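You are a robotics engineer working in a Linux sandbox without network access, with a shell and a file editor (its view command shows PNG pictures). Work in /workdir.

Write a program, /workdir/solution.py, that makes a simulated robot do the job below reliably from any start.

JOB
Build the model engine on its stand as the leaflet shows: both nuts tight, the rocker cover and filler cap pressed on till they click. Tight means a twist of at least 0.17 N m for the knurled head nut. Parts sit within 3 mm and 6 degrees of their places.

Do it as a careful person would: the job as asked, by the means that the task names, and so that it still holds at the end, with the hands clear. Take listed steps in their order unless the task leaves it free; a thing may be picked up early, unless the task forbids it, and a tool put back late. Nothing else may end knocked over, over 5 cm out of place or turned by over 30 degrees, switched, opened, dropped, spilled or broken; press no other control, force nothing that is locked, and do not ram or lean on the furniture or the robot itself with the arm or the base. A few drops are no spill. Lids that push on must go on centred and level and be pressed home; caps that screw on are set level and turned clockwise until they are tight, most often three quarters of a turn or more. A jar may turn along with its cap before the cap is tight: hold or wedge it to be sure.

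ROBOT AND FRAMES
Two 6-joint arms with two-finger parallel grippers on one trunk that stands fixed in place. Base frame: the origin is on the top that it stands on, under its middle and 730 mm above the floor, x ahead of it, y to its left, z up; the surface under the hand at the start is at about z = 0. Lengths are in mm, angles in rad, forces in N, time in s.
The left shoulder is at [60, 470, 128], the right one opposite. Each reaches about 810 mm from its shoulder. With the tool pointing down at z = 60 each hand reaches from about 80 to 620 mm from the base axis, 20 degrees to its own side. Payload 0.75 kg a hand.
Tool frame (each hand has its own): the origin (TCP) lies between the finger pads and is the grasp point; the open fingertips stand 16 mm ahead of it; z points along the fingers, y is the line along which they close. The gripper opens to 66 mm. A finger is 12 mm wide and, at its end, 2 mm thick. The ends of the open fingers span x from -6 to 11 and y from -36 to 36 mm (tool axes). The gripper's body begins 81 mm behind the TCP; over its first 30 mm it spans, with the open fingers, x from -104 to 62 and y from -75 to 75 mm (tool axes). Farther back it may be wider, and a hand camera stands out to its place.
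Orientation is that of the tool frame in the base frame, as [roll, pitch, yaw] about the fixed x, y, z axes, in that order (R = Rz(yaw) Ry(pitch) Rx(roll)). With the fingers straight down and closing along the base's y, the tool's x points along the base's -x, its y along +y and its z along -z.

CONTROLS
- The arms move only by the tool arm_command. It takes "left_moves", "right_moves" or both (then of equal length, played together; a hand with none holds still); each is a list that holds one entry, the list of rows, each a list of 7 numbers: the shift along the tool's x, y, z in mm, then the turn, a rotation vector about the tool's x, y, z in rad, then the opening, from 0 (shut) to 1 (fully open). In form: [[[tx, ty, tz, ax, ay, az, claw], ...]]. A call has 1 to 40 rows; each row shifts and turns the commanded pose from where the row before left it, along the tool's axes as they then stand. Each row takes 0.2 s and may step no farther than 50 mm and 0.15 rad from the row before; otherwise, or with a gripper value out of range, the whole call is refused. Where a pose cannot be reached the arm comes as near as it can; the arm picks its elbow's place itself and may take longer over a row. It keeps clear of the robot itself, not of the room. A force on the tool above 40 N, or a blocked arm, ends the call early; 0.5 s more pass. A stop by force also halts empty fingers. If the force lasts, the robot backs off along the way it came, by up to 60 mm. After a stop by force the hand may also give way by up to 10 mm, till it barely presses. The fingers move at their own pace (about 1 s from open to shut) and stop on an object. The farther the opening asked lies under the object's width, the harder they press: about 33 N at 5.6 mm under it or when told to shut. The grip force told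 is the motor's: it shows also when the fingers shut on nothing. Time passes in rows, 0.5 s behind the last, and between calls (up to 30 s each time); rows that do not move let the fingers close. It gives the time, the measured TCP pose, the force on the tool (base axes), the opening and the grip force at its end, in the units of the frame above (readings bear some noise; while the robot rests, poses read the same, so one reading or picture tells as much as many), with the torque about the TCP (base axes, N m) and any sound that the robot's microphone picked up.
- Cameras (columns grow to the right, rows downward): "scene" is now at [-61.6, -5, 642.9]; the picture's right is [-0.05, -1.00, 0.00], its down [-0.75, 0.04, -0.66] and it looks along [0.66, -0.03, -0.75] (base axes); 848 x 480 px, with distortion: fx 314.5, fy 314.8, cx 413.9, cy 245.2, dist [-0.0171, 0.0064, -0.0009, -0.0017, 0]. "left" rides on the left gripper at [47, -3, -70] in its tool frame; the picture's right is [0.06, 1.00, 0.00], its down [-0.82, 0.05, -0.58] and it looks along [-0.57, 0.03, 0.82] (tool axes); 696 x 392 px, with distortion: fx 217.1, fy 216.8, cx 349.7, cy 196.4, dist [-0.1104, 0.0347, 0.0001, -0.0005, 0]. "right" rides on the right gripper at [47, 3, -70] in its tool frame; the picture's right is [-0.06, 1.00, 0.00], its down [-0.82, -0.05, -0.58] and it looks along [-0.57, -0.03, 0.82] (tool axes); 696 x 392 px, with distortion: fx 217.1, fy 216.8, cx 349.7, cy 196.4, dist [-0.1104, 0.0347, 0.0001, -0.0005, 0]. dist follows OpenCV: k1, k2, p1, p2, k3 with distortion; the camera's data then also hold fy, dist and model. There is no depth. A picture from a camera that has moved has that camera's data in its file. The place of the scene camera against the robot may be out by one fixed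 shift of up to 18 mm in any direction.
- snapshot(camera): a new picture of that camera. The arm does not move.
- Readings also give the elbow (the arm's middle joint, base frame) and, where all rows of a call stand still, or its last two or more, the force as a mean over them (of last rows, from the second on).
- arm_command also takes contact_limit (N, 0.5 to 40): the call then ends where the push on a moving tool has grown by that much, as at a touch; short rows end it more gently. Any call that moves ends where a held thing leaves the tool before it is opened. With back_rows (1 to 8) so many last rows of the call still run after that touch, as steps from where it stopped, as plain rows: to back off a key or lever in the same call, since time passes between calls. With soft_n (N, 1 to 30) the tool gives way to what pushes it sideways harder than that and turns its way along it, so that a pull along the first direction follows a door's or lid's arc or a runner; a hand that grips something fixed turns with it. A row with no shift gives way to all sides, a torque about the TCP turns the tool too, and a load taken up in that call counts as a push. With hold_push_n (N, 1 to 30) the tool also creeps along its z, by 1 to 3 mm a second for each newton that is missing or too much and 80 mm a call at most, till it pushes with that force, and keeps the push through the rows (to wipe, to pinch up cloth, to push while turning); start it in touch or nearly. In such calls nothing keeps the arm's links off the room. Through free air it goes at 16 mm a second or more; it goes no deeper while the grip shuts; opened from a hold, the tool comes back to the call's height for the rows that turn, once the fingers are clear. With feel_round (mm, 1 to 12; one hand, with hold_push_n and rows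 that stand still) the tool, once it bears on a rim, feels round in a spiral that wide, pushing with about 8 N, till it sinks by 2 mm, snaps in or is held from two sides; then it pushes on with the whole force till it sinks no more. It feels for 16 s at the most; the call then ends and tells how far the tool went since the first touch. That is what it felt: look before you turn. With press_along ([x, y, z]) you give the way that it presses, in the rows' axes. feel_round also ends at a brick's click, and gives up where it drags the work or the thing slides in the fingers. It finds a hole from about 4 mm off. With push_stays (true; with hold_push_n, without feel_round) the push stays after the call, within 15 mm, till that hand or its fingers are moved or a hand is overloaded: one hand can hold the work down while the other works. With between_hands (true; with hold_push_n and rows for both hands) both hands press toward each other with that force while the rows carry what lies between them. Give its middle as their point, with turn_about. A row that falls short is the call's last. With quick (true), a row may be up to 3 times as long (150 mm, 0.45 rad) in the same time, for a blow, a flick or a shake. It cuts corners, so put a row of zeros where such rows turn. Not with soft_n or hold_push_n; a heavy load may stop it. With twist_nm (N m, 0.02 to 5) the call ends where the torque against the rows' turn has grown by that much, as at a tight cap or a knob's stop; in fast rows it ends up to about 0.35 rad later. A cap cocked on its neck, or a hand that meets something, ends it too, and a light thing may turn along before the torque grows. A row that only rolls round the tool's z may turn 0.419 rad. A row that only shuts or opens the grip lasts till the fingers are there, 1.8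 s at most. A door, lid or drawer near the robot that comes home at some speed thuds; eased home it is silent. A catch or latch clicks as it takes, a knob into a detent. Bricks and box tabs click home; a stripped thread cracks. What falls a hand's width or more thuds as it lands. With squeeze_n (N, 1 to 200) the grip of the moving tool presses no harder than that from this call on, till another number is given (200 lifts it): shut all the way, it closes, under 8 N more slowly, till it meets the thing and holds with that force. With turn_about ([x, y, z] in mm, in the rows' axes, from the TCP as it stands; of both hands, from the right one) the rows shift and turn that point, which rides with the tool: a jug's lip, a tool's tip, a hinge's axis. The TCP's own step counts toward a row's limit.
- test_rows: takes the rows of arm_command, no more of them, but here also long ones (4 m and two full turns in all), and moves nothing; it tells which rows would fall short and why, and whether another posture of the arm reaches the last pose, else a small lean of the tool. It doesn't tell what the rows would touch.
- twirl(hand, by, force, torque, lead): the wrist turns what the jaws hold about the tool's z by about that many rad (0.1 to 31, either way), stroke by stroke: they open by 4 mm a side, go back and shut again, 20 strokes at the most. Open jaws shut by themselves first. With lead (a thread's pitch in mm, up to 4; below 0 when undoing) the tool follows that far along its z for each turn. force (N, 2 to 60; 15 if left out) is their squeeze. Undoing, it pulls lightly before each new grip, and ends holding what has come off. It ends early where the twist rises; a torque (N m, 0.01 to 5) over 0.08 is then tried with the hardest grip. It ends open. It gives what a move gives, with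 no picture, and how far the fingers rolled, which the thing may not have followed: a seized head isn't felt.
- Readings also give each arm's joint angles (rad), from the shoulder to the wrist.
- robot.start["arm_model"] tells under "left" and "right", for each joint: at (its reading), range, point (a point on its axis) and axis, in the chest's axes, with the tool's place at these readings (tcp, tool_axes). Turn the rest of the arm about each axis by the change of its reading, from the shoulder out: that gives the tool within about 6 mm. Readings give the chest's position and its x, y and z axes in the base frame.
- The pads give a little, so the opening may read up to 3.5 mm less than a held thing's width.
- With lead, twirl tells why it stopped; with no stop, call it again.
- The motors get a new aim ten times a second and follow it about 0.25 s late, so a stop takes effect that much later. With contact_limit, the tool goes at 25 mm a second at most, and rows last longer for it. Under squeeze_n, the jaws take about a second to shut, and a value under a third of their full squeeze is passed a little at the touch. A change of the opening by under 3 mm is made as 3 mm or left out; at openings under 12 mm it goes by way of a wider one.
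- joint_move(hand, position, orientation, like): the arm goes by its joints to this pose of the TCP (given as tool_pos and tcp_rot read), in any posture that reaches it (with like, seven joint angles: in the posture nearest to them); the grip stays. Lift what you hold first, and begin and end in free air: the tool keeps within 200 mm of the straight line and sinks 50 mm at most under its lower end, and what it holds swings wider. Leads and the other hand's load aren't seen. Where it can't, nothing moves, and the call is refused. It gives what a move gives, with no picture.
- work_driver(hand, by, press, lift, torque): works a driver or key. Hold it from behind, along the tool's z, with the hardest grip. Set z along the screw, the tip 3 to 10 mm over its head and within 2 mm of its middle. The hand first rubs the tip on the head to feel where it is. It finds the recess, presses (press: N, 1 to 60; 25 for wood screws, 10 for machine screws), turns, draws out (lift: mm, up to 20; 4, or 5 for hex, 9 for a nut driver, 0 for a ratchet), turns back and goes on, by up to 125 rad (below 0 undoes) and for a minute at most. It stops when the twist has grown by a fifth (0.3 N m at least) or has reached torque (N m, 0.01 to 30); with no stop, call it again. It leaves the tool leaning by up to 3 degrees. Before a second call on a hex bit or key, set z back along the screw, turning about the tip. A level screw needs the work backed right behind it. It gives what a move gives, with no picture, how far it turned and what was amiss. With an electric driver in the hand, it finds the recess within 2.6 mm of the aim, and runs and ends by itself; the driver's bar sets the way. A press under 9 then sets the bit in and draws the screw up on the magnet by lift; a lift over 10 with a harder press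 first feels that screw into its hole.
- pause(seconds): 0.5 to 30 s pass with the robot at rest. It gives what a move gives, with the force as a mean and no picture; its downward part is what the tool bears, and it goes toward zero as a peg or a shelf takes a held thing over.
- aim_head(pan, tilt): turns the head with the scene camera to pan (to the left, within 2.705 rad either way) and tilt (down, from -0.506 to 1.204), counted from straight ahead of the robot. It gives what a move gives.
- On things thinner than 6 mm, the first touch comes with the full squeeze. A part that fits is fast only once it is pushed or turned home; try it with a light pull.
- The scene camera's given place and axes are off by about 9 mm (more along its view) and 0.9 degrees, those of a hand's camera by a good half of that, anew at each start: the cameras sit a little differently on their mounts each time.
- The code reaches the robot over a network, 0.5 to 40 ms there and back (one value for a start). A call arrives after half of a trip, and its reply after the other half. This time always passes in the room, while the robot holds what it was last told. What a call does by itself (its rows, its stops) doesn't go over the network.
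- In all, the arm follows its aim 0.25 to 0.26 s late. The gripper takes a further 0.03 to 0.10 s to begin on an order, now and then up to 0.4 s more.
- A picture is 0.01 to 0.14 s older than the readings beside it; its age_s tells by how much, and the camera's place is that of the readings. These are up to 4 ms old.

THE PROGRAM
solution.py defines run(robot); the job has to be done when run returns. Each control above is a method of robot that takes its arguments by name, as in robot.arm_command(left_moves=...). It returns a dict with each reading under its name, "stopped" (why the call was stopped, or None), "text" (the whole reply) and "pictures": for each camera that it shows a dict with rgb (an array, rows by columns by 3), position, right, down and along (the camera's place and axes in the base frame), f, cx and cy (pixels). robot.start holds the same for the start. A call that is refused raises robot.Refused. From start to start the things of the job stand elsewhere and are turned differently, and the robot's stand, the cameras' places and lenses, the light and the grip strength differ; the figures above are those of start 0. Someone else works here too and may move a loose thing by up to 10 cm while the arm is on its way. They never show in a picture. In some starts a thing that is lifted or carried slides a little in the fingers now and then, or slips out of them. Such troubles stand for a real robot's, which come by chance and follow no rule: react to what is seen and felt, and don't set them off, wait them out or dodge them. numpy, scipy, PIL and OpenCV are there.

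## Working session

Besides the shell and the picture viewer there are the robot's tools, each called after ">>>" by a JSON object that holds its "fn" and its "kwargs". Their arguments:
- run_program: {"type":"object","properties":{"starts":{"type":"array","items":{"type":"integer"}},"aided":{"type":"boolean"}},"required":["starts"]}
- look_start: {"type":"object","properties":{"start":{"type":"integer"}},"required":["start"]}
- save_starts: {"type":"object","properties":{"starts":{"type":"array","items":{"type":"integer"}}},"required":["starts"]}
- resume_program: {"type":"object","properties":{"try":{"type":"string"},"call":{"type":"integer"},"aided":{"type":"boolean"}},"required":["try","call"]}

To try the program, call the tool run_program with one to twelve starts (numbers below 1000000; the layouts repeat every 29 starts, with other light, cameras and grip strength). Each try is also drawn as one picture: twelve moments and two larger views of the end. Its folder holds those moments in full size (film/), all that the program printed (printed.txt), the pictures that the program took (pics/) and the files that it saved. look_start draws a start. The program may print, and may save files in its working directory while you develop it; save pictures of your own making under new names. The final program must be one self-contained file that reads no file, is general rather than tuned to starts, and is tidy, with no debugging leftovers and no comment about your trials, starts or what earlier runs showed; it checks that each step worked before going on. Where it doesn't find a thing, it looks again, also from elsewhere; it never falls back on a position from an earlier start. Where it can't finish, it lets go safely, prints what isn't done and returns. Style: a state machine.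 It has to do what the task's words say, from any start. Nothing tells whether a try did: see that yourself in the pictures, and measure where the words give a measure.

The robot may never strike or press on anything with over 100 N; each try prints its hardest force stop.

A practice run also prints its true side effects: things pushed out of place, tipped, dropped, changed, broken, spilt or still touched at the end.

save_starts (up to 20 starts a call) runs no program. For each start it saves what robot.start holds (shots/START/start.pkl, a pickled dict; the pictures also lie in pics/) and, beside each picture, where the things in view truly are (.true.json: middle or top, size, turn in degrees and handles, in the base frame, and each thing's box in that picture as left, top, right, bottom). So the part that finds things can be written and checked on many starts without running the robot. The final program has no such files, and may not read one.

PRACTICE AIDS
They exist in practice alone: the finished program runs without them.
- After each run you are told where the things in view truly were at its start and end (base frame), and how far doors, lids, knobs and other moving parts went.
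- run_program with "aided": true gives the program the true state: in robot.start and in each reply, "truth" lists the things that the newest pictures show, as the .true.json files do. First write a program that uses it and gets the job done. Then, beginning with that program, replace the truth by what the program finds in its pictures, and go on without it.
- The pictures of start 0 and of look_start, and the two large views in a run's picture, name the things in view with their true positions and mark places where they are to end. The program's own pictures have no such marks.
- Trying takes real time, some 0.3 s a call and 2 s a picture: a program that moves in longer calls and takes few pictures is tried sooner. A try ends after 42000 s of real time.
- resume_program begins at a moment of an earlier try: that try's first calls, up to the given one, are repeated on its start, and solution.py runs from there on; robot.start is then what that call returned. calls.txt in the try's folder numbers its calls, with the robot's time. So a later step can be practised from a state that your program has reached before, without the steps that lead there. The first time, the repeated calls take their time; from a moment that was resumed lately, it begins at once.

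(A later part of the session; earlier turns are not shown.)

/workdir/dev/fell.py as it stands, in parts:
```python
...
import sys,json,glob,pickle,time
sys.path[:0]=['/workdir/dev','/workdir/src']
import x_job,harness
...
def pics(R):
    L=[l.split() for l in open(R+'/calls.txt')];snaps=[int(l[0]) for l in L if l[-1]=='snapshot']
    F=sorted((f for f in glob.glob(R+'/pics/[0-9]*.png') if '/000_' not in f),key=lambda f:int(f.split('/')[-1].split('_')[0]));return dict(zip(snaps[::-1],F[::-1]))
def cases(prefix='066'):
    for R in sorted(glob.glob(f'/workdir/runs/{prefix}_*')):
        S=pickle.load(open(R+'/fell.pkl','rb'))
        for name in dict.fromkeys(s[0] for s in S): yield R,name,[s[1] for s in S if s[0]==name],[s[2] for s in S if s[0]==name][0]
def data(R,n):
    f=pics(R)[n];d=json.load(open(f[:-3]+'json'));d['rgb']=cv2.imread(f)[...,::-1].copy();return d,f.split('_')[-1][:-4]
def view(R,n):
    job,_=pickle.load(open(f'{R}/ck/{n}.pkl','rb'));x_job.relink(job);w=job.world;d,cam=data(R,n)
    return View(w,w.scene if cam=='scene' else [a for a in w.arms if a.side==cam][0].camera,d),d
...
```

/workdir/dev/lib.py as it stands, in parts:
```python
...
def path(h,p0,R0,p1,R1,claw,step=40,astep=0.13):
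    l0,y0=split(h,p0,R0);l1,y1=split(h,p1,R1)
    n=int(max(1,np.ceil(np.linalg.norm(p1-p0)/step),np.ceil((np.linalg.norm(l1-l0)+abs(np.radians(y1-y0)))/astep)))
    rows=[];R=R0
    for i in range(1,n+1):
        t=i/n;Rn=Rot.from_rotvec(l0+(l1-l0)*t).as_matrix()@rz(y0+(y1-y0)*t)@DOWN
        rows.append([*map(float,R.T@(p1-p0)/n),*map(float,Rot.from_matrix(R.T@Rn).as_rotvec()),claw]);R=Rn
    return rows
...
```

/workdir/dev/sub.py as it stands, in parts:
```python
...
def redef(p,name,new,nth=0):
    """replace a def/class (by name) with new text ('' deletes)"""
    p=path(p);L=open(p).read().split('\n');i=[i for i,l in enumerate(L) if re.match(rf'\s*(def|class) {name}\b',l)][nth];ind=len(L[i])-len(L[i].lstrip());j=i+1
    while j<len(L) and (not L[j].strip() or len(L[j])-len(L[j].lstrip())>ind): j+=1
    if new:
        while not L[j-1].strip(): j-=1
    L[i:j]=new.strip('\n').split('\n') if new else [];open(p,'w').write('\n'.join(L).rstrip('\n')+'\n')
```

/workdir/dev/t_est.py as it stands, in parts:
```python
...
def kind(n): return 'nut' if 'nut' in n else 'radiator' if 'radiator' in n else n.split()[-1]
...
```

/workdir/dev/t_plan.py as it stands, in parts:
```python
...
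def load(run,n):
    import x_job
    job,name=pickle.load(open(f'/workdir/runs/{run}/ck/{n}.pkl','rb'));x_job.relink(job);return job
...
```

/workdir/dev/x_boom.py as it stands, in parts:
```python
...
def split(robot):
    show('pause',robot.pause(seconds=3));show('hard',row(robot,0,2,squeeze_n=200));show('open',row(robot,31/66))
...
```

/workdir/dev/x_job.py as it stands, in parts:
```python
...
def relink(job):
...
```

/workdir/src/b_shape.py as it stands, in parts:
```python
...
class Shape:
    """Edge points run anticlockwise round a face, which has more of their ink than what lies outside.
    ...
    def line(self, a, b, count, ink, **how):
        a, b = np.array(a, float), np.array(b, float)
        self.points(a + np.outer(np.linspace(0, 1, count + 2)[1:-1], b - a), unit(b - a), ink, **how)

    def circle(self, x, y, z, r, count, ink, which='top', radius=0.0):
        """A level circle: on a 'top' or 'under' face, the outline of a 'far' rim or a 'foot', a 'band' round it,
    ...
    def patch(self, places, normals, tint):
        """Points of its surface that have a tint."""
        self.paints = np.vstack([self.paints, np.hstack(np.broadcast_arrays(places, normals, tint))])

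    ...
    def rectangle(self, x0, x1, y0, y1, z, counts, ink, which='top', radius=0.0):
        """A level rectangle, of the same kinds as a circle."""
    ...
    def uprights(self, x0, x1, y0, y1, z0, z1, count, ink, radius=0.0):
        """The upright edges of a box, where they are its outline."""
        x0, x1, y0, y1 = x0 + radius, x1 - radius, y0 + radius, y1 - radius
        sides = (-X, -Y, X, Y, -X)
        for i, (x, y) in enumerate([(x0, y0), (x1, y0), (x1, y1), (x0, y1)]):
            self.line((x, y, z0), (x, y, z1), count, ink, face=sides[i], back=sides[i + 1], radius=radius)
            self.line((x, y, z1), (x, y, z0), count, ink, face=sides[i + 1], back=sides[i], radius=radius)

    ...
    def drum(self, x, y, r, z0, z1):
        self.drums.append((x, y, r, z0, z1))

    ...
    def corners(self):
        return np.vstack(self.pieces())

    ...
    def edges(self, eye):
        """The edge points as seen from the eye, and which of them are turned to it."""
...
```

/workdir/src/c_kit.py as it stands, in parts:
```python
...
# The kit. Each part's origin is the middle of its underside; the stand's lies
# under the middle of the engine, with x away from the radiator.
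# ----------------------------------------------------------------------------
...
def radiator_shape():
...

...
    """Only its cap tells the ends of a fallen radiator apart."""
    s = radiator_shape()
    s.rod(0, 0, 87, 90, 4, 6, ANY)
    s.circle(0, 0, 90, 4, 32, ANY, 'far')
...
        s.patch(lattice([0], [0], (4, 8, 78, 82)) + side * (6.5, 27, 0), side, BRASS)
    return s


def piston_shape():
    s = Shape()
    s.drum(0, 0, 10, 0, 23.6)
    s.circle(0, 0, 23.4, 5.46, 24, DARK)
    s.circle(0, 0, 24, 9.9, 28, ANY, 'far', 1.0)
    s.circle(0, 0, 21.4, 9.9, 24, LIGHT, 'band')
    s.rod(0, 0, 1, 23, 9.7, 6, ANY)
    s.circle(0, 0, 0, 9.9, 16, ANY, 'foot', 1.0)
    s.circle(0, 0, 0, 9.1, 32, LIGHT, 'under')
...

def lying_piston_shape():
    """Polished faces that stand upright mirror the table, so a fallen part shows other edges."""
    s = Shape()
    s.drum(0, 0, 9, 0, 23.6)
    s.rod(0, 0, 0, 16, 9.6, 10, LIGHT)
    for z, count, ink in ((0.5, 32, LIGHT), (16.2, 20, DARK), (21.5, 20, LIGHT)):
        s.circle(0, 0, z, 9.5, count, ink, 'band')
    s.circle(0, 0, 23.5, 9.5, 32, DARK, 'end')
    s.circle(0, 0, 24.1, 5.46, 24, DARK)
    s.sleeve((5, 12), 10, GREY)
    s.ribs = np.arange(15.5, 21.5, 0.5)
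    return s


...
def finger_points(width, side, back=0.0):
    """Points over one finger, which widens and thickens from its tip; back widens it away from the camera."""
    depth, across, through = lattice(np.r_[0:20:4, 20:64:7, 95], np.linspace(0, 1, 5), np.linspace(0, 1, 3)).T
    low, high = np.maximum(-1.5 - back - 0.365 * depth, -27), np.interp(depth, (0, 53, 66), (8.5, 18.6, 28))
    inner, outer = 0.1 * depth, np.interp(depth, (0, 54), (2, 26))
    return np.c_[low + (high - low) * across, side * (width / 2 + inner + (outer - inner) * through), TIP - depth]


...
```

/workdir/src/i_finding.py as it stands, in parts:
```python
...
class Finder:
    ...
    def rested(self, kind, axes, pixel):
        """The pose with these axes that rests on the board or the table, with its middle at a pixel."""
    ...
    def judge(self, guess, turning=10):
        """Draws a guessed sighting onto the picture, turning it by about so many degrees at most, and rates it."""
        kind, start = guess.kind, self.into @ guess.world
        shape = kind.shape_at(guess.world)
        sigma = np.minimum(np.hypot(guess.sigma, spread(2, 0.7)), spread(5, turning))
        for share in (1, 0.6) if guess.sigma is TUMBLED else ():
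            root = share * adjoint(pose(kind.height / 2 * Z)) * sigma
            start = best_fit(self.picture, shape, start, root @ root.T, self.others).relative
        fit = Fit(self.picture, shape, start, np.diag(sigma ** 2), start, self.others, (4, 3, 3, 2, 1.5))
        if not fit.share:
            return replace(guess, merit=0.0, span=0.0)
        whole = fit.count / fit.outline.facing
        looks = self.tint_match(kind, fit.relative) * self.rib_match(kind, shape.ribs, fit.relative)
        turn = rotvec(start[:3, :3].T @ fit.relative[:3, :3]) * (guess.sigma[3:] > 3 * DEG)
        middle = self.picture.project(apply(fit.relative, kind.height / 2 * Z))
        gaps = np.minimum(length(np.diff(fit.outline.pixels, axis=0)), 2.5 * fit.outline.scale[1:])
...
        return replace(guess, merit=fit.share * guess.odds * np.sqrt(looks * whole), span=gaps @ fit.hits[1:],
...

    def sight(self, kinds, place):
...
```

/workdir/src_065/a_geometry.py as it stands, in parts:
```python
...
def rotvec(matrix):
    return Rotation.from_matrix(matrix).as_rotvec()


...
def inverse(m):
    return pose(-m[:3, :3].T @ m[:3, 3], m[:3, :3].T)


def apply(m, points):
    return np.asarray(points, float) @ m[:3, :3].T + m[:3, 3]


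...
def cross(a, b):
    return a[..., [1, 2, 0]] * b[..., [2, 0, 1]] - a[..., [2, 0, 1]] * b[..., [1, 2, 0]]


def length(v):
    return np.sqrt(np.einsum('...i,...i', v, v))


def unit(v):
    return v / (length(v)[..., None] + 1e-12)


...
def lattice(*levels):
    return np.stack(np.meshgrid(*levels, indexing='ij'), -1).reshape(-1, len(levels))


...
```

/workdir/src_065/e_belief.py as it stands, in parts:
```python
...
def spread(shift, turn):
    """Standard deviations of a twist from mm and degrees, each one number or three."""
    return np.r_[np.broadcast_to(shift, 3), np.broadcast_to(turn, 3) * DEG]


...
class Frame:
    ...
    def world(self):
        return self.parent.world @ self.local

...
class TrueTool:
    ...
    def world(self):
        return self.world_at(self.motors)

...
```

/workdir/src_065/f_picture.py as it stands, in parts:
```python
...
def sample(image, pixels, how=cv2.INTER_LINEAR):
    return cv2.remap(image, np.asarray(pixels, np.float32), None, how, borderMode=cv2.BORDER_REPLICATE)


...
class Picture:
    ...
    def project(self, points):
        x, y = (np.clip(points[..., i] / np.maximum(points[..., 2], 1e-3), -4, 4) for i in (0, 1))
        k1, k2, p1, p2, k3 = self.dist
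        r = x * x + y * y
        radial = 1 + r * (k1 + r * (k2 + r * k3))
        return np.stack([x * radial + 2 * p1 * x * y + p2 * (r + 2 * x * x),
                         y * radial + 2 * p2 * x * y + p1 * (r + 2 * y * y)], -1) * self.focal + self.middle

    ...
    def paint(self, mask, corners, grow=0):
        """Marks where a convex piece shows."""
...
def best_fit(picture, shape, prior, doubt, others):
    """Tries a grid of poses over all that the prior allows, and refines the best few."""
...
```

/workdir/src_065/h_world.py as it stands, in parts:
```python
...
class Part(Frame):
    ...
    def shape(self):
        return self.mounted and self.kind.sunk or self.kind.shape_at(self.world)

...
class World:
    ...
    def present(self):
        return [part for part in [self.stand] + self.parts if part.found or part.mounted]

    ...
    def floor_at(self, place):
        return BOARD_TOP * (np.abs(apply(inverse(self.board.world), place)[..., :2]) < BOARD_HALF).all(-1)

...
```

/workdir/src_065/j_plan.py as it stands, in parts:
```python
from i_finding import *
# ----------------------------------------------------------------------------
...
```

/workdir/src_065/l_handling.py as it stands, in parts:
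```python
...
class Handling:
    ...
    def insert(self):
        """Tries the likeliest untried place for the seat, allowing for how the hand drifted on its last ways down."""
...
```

View /tmp/a.png

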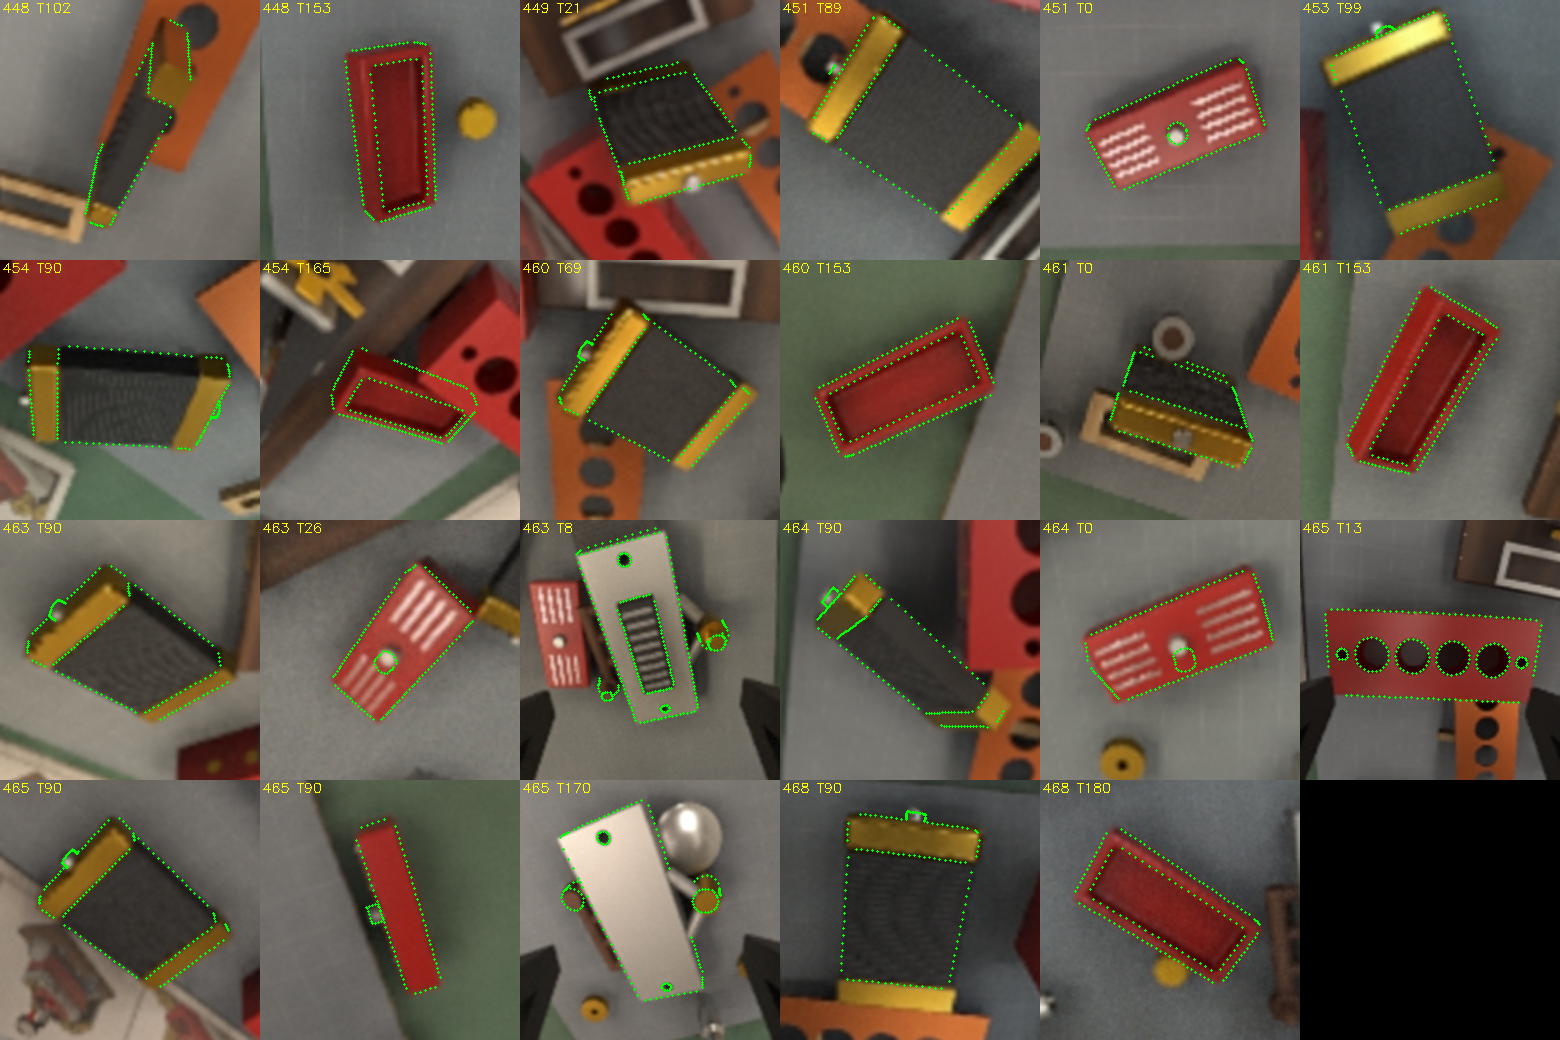

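```bash
cd /workdir && cat > /tmp/r.py <<'E'
import sys;sys.path.insert(0,'/workdir/dev')
from fell import *
T=[]
for R,name,ns,t in cases():
    if name=='radiator' and R[-3:] in ('454','463','465','468'):
        f,W=pickle.load(open(f'/tmp/fell_{R[-3:]}_radi.pkl','rb'));mid=apply(W,43*Z);u=unit(W[:3,2]*(1,1,0))*(-1 if R[-3:]=='454' else 1);s=cross(Z,u)
        for n in ns[1:]:
            v,d=view(R,n);G=lattice(np.arange(55,-55,-.25),np.arange(-36,36,.25)).reshape(440,-1,2)
            P=mid*(1,1,0)+22.4*Z+G[...,:1]*u+G[...,1:]*s;im=sample(np.ascontiguousarray(d['rgb'][...,::-1]),v.picture.project(apply(inverse(v.camera.world),P)),cv2.INTER_CUBIC)
            for k in range(0,440,20): cv2.line(im,(0,k),(8+8*(k%40==0),k),(0,255,0))
            e=v.camera.world[:3,3]-mid;cv2.putText(im,f"{R[-3:]} eye {e@u:.0f} {e@s:.0f} {e[2]:.0f}",(20,12),0,.45,(0,255,255));T.append(im)
            y=(im.astype(float)@(-1,.5,.5))[:,[80,90,100,190,200,210]].mean(1);g=np.gradient(cv2.GaussianBlur(y[:,None],(0,0),2)[:,0])
            zs=[55-.25*i for i in (g[:220].argmax(),g[:220].argmin(),220+g[220:].argmax(),220+g[220:].argmin())]
            ws=[]
            for r in (int((55-(zs[0]+zs[1])/2)*4),int((55-(zs[2]+zs[3])/2)*4)):
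                g=np.gradient((im.astype(float)@(-1,.5,.5))[r-5:r+5].mean(0));ws.append((g.argmin()-g.argmax())/4)
            print(R[-3:],round(e@u),round(e@s),np.array(zs)-zs[3],ws)
cv2.imwrite('/tmp/a.png',np.vstack([np.hstack(T[i:i+6]) for i in range(0,len(T),6)]))
E
python3 /tmp/r.py; python3 - <<'E'
import pickle
for s in pickle.load(open('/workdir/runs/066_start454/fell.pkl','rb'))[::4]: print(s)
E
```

```text
454 -64 -14 [85.5 72.2 15.   0. ] [np.float64(54.0), np.float64(-2.75)]
454 51 -46 [84.8 71.5 13.2  0. ] [np.float64(54.25), np.float64(56.75)]
454 27 -165 [96.8 72.2 13.2  0. ] [np.float64(56.25), np.float64(-4.25)]
463 52 -51 [83.8 72.5 13.2  0. ] [np.float64(52.75), np.float64(56.5)]
463 -105 -64 [95.2 93.  14.5  0. ] [np.float64(0.5), np.float64(57.0)]
463 121 -114 [94.  91.5 12.5  0. ] [np.float64(0.5), np.float64(56.75)]
465 -77 -84 [84.  92.8 14.2  0. ] [np.float64(-11.5), np.float64(56.25)]
465 106 -92 [93.8 91.  12.2  0. ] [np.float64(0.5), np.float64(55.0)]
465 -34 17 [83.5 71.8 13.5  0. ] [np.float64(53.0), np.float64(56.75)]
468 -47 23 [83.5 71.2 13.   0. ] [np.float64(54.0), np.float64(56.75)]
468 66 10 [84.8 72.2 12.8  0. ] [np.float64(53.5), np.float64(57.25)]
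468 -68 -133 [94. 91. 13.  0.] [np.float64(0.5), np.float64(57.0)]
('block', 86, {'name': 'model engine block', 'centre': [474.0, 44.0, 30.0], 'size': [130.0, 52.0, 42.0], 'yaw': 2.0, 'tilt': 0, 'foot_top_z': [9.0, 51.0]})
('radiator', 113, {'name': 'model radiator core', 'centre': [465.0, 143.0, 16.0], 'size': [14.0, 56.0, 90.0], 'yaw': -143.0, 'tilt': 90, 'foot_top_z': [9.0, 23.0]})
('rocker cover', 139, {'name': 'model rocker cover', 'centre': [423.0, -10.0, 24.0], 'size': [78.0, 34.0, 24.0], 'yaw': -169.0, 'tilt': 165, 'foot_top_z': [2.0, 46.0]})
('head', 169, {'name': 'model cylinder head', 'centre': [478.0, -218.0, 28.0], 'size': [130.0, 100.0, 38.0], 'yaw': -160.0, 'tilt': 0, 'foot_top_z': [9.0, 47.0]})
```

View /tmp/a.png

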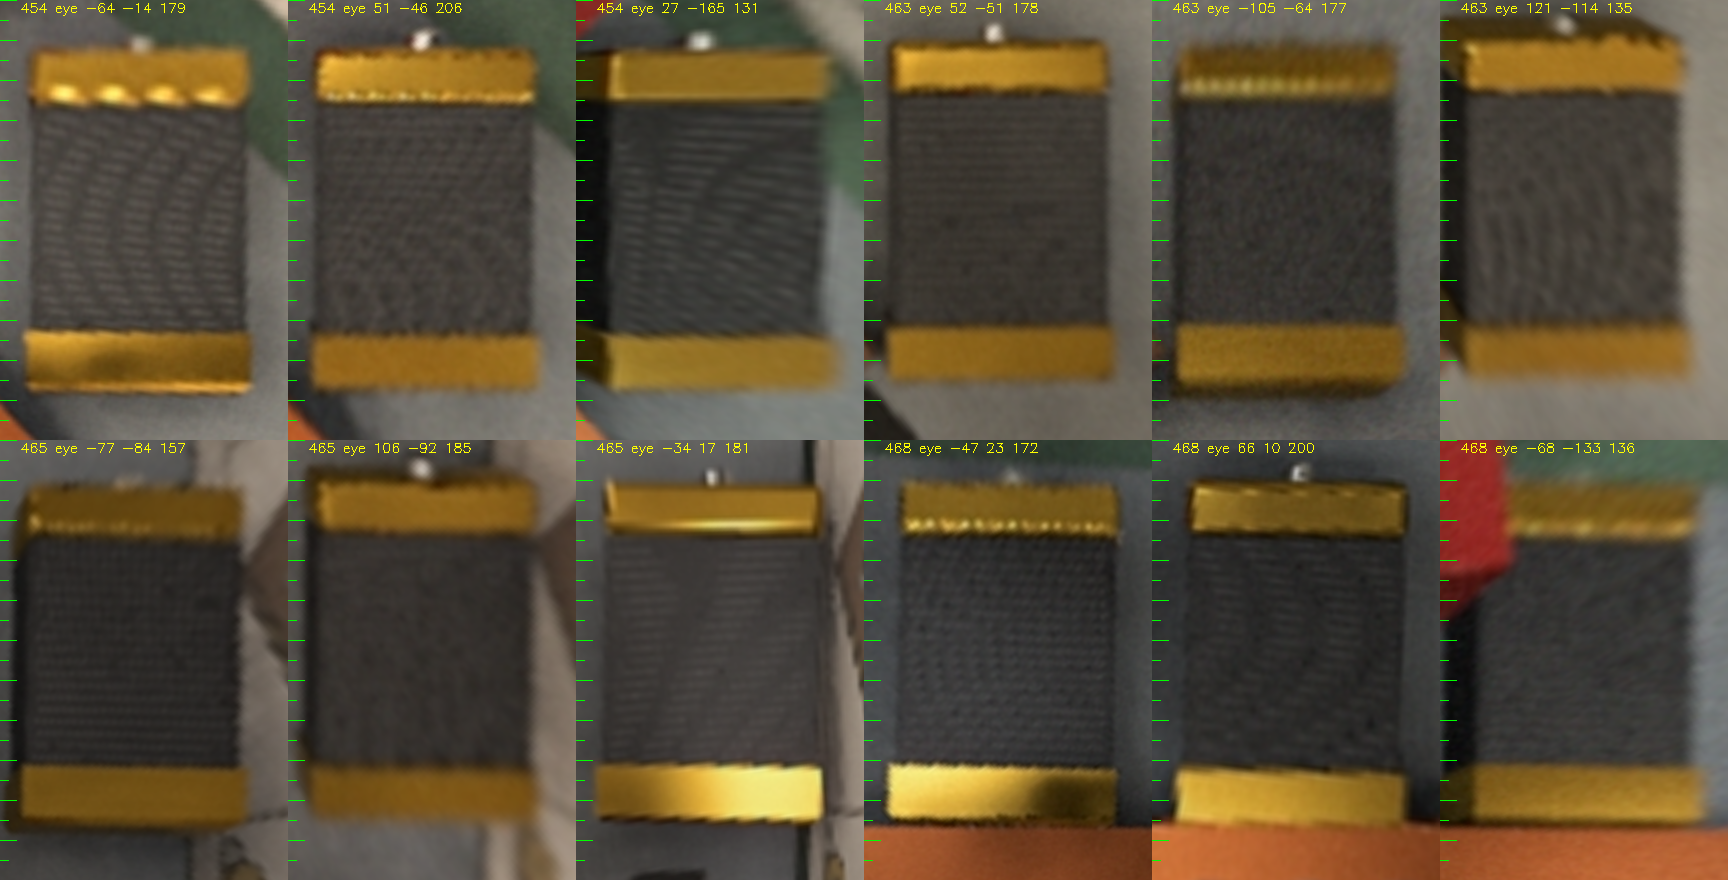

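```bash
cd /workdir && cat > dev/t_shape.py <<'E'
# compare shapes on the recorded views of normal runs
from fell import *
def views_of(name,prefix='065',most=12):
    for R in sorted(glob.glob(f'/workdir/runs/{prefix}_*')):
        calls,views=pickle.load(open(R+'/rec.pkl','rb'));P=pics(R);k=0;cks=sorted(int(f.split('/')[-1][:-4]) for f in glob.glob(R+'/ck/*.pkl'))
        for n,cam,F,eye in views:
            if F and F[0][0]==name and n in P and k<most:
                k+=1;f=F[0];d,_=data(R,n);pic=Picture(d);job,st=pickle.load(open(f'{R}/ck/{max(c for c in cks if c<=n)}.pkl','rb'));x_job.relink(job)
                if cam!='scene':
                    a=[a for a in job.world.arms if a.side==cam][0];wd=[c[3][cam+'_width'] for c in calls if c[0]<n and cam+'_width' in c[3]][-1]
                    for s in(-1,1): pic.paint(pic.blocked,apply(inverse(a.camera.local),finger_points(wd,s)),4)
                yield R,n,cam,st,pic,f[5],eye,[(o.shape,inverse(eye)@o.world,1.) for o in job.world.present() if o.name!=name]
def compare(name,shapes,**k):
    S={}
    for R,n,cam,st,pic,rel,eye,others in views_of(name,**k):
        r=[]
        for sh in shapes:
            f=best_fit(pic,sh,rel,np.diag(spread(1.5,1)**2),others);r+=[f.share,f.count,(eye@f.relative)[2,3]-(eye@rel)[2,3],length(rotvec(rel[:3,:3].T@f.relative[:3,:3]))/DEG]
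        S.setdefault((cam=='scene',st,int(length(apply(rel,shapes[0].corners.mean(0)))//40*40) if cam!='scene' else 0),[]).append(r)
    for k in sorted(S): print(k,len(S[k]),*[' '.join(f'{x:.2f}' for x in g)+f' min {m:.2f} |' for g,m in zip(np.mean(S[k],0).reshape(-1,4),np.min(S[k],0)[::4])])
E
cat > /tmp/r.py <<'E'
import sys;sys.path.insert(0,'/workdir/dev')
from t_shape import *
def new(tx=6.5,cx=6,cy=27,r=2):
    s = Shape()
    tank, core, sump = (-tx, tx, -27, 27), (-cx, cx, -cy, cy), (-7, 7, -28, 28)
    s.box(*tank, 72, 84)
    s.drum(0, 0, 3, 83, 90)
    s.rectangle(*tank, 84, (6, 22), YELLOW, 'far', r)
    s.rectangle(*tank, 72, (6, 22), YELLOW, 'band', r)
    s.uprights(*tank, 73, 83, 4, YELLOW, r)
    s.box(*core, 0, 74)
    s.uprights(*core, 14, 72, 16, ANY)
    s.rectangle(*core, 13, (4, 16), BLUE, 'band')
    s.box(*sump, 0, 13)
    s.rectangle(*sump, 0, (4, 16), YELLOW, 'foot')
    return s
compare('radiator',[radiator_shape(),new(),new(6,5.5,26.5),new(7,6,26.5)])
E
python3 /tmp/r.py
```

```text
(False, 'insert', 80) 76 0.83 88.41 0.05 0.21 min 0.67 | 0.66 88.04 1.90 0.80 min 0.48 | 0.63 87.68 3.23 0.91 min 0.46 | 0.79 88.29 3.26 0.65 min 0.56 |
(False, 'pick', 80) 32 0.72 110.88 -0.07 0.14 min 0.61 | 0.61 111.19 2.50 1.23 min 0.47 | 0.63 110.56 3.17 0.70 min 0.52 | 0.70 111.22 3.31 0.76 min 0.58 |
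(False, 'pick', 120) 20 0.74 113.25 -0.27 0.40 min 0.66 | 0.66 113.65 4.30 1.35 min 0.55 | 0.61 113.40 5.22 0.79 min 0.53 | 0.71 113.35 4.34 0.65 min 0.60 |
(False, 'pick', 160) 1 0.70 128.00 -0.39 0.05 min 0.70 | 0.66 128.00 4.72 0.52 min 0.66 | 0.57 128.00 5.65 1.46 min 0.57 | 0.67 128.00 5.11 0.41 min 0.67 |
(True, 'insert', 0) 9 0.45 122.78 -0.11 1.50 min 0.25 | 0.46 125.78 0.48 1.12 min 0.28 | 0.46 126.33 0.44 1.34 min 0.33 | 0.45 126.22 0.37 1.05 min 0.27 |
```

```bash
cd /workdir && cat > /tmp/e.py <<'E'
import sys;sys.path.insert(0,'/workdir/dev');from sub import *
redef('c_kit','lying_radiator_shape','''
def lying_radiator_shape():
    """Polished faces that stand upright mirror the table, so a fallen part shows other edges."""
    s = Shape()
    s.box(-6, 6, -27, 27, 0, 84)
    s.uprights(-6, 6, -27, 27, 14, 71, 16, DARK)
    for half, low, high, radius in ((28, 0, 13.3, 0), (27.3, 71.8, 84.8, 2)):
        tank = (-7, 7, -half, half)
        s.rectangle(*tank, low, (6, 18), YELLOW, 'band' if low else 'foot')
        s.uprights(*tank, low, high, 6, YELLOW, radius)
    s.rectangle(-7, 7, -28, 28, 13.3, (6, 18), BLUE, 'band')
    s.rectangle(*tank, 84.8, (6, 18), YELLOW, 'far', 2)
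    s.rod(0, 0, 86, 90, 2.3, 8, LIGHT)
    s.circle(0, 0, 89.7, 2.3, 16, LIGHT, 'far')
    for side in (X, -X, Y, -Y):
        s.patch(lattice([0], [0], (4, 8, 77, 81)) + side * (7, 27, 0), side, BRASS)
    return s
''')
sub('c_kit','''def lying_piston_shape():
    """Polished faces that stand upright mirror the table, so a fallen part shows other edges."""
''','''def lying_piston_shape():
''')
sub('i_finding','''        rested = self.rested(kind, guess.world[:3, :3] @ rot(turn), middle)
        return replace(guess, merit=fit.share * guess.odds * np.sqrt(looks * whole), span=gaps @ fit.hits[1:],
                       world=self.eye @ fit.relative if guess.sigma is TUMBLED else rested)
''','''        world = self.rested(kind, guess.world[:3, :3] @ rot(turn), middle)
        if guess.sigma is TUMBLED:
            world = self.eye @ fit.relative
            bulk = apply(world, kind.shape.corners)
            looks *= np.interp((self.world.floor_at(bulk) - bulk[:, 2]).max(), (3, 15), (1, 0.4))
        return replace(guess, merit=fit.share * guess.odds * np.sqrt(looks * whole), span=gaps @ fit.hits[1:],
                       world=world)
''')
E
python3 /tmp/e.py; time python3 dev/t_fell.py radi rock464 rock451 rock465 rock468
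```

```text
448 radiator T102 [8.0, 82.0] -> True T102 z 10 83 err [-1.  0.  1.] views 2 10s  [(103, 0.54), (152, 0.36), (149, 0.32), (158, 0.26)]  [(102, 0.46), (164, 0.29), (149, 0.25), (159, 0.23)]
449 radiator T21 [8.0, 109.0] -> True T23 z 4 102 err [-6.  2. -5.] views 2 10s  [(24, 0.89), (18, 0.84), (159, 0.64), (153, 0.59)]  [(23, 0.73), (23, 0.72), (158, 0.61), (158, 0.61)]
451 radiator T89 [19.0, 34.0] -> True T89 z 21 37 err [ 4. -4.  2.] views 2 7s  [(93, 0.6), (82, 0.51), (88, 0.47), (143, 0.11)]  [(89, 0.63), (89, 0.61), (90, 0.5), (86, 0.5)]
451 rocker cover T0 [9.0, 33.0] -> True T5 z 5 32 err [ 0. -3. -4.] views 2 8s  [(3, 0.88), (34, 0.51)]  [(5, 0.83), (5, 0.83), (33, 0.53), (33, 0.53)]
453 radiator T99 [8.0, 36.0] -> True T103 z 3 39 err [ 7. -2. -1.] views 2 8s  [(99, 0.63), (78, 0.55), (137, 0.12)]  [(103, 0.57), (103, 0.56), (69, 0.44), (68, 0.44)]
454 radiator T90 [9.0, 23.0] -> True T91 z 10 25 err [9. 2. 1.] views 2 10s  [(90, 0.81), (85, 0.58), (148, 0.31), (147, 0.13)]  [(91, 0.81), (91, 0.81), (87, 0.59), (87, 0.59)]
460 radiator T69 [8.0, 55.0] -> True T72 z 9 50 err [-2.  2. -2.] views 2 10s  [(70, 0.74), (117, 0.59), (102, 0.59), (143, 0.23)]  [(71, 0.63), (73, 0.61), (112, 0.51), (112, 0.51)]
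461 radiator T0 [9.0, 99.0] -> True T1 z 9 100 err [-6.  2.  1.] views 2 10s  [(21, 0.56), (3, 0.46), (12, 0.46), (136, 0.35)]  [(1, 0.64), (1, 0.6), (1, 0.6), (1, 0.57)]
463 radiator T90 [9.0, 23.0] -> True T91 z 8 23 err [ 3.  4. -1.] views 3 17s  [(92, 0.56), (84, 0.51), (114, 0.19), (76, 0.19)]  [(90, 0.6), (90, 0.59), (88, 0.54), (88, 0.54)]  [(91, 0.62), (91, 0.62), (91, 0.61), (87, 0.49)]
464 radiator T90 [9.0, 63.0] -> True T89 z 11 65 err [-3.  6.  2.] views 2 10s  [(89, 0.53), (155, 0.23), (153, 0.2), (120, 0.19)]  [(89, 0.54), (163, 0.19), (110, 0.19), (87, 0.18)]
464 rocker cover T0 [9.0, 33.0] -> True T0 z 9 32 err [ 5.  6. -3.] views 3 11s  [(3, 0.89), (42, 0.21)]  [(33, 0.71), (4, 0.71), (4, 0.71), (65, 0.34)]  [(0, 0.76), (0, 0.75), (0, 0.75), (0, 0.75)]
465 radiator T90 [9.0, 23.0] -> True T93 z 5 23 err [ 1.  3. -2.] views 2 7s  [(90, 0.7), (89, 0.42)]  [(92, 0.63), (92, 0.62), (86, 0.43), (86, 0.43)]
465 rocker cover T90 [0.0, 34.0] -> True T84 z -0 42 err [-4. -2.  4.] views 2 11s  [(84, 0.84), (91, 0.79), (98, 0.31), (91, 0.23)]  [(84, 0.86), (84, 0.86), (91, 0.76), (91, 0.75)]
468 radiator T90 [9.0, 23.0] -> True T95 z 6 27 err [-2.  2.  0.] views 2 8s  [(91, 0.83), (86, 0.56), (89, 0.24), (154, 0.15)]  [(93, 0.77), (93, 0.76), (95, 0.74), (93, 0.72)]
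468 rocker cover T180 [9.0, 33.0] -> True T174 z 12 37 err [0. 2. 6.] views 2 9s  [(173, 0.77), (3, 0.61), (31, 0.52), (149, 0.44)]  [(174, 0.8), (174, 0.79), (170, 0.61), (153, 0.56)]
real	1m16.550s
user	2m23.705s
sys	0m0.478s
```

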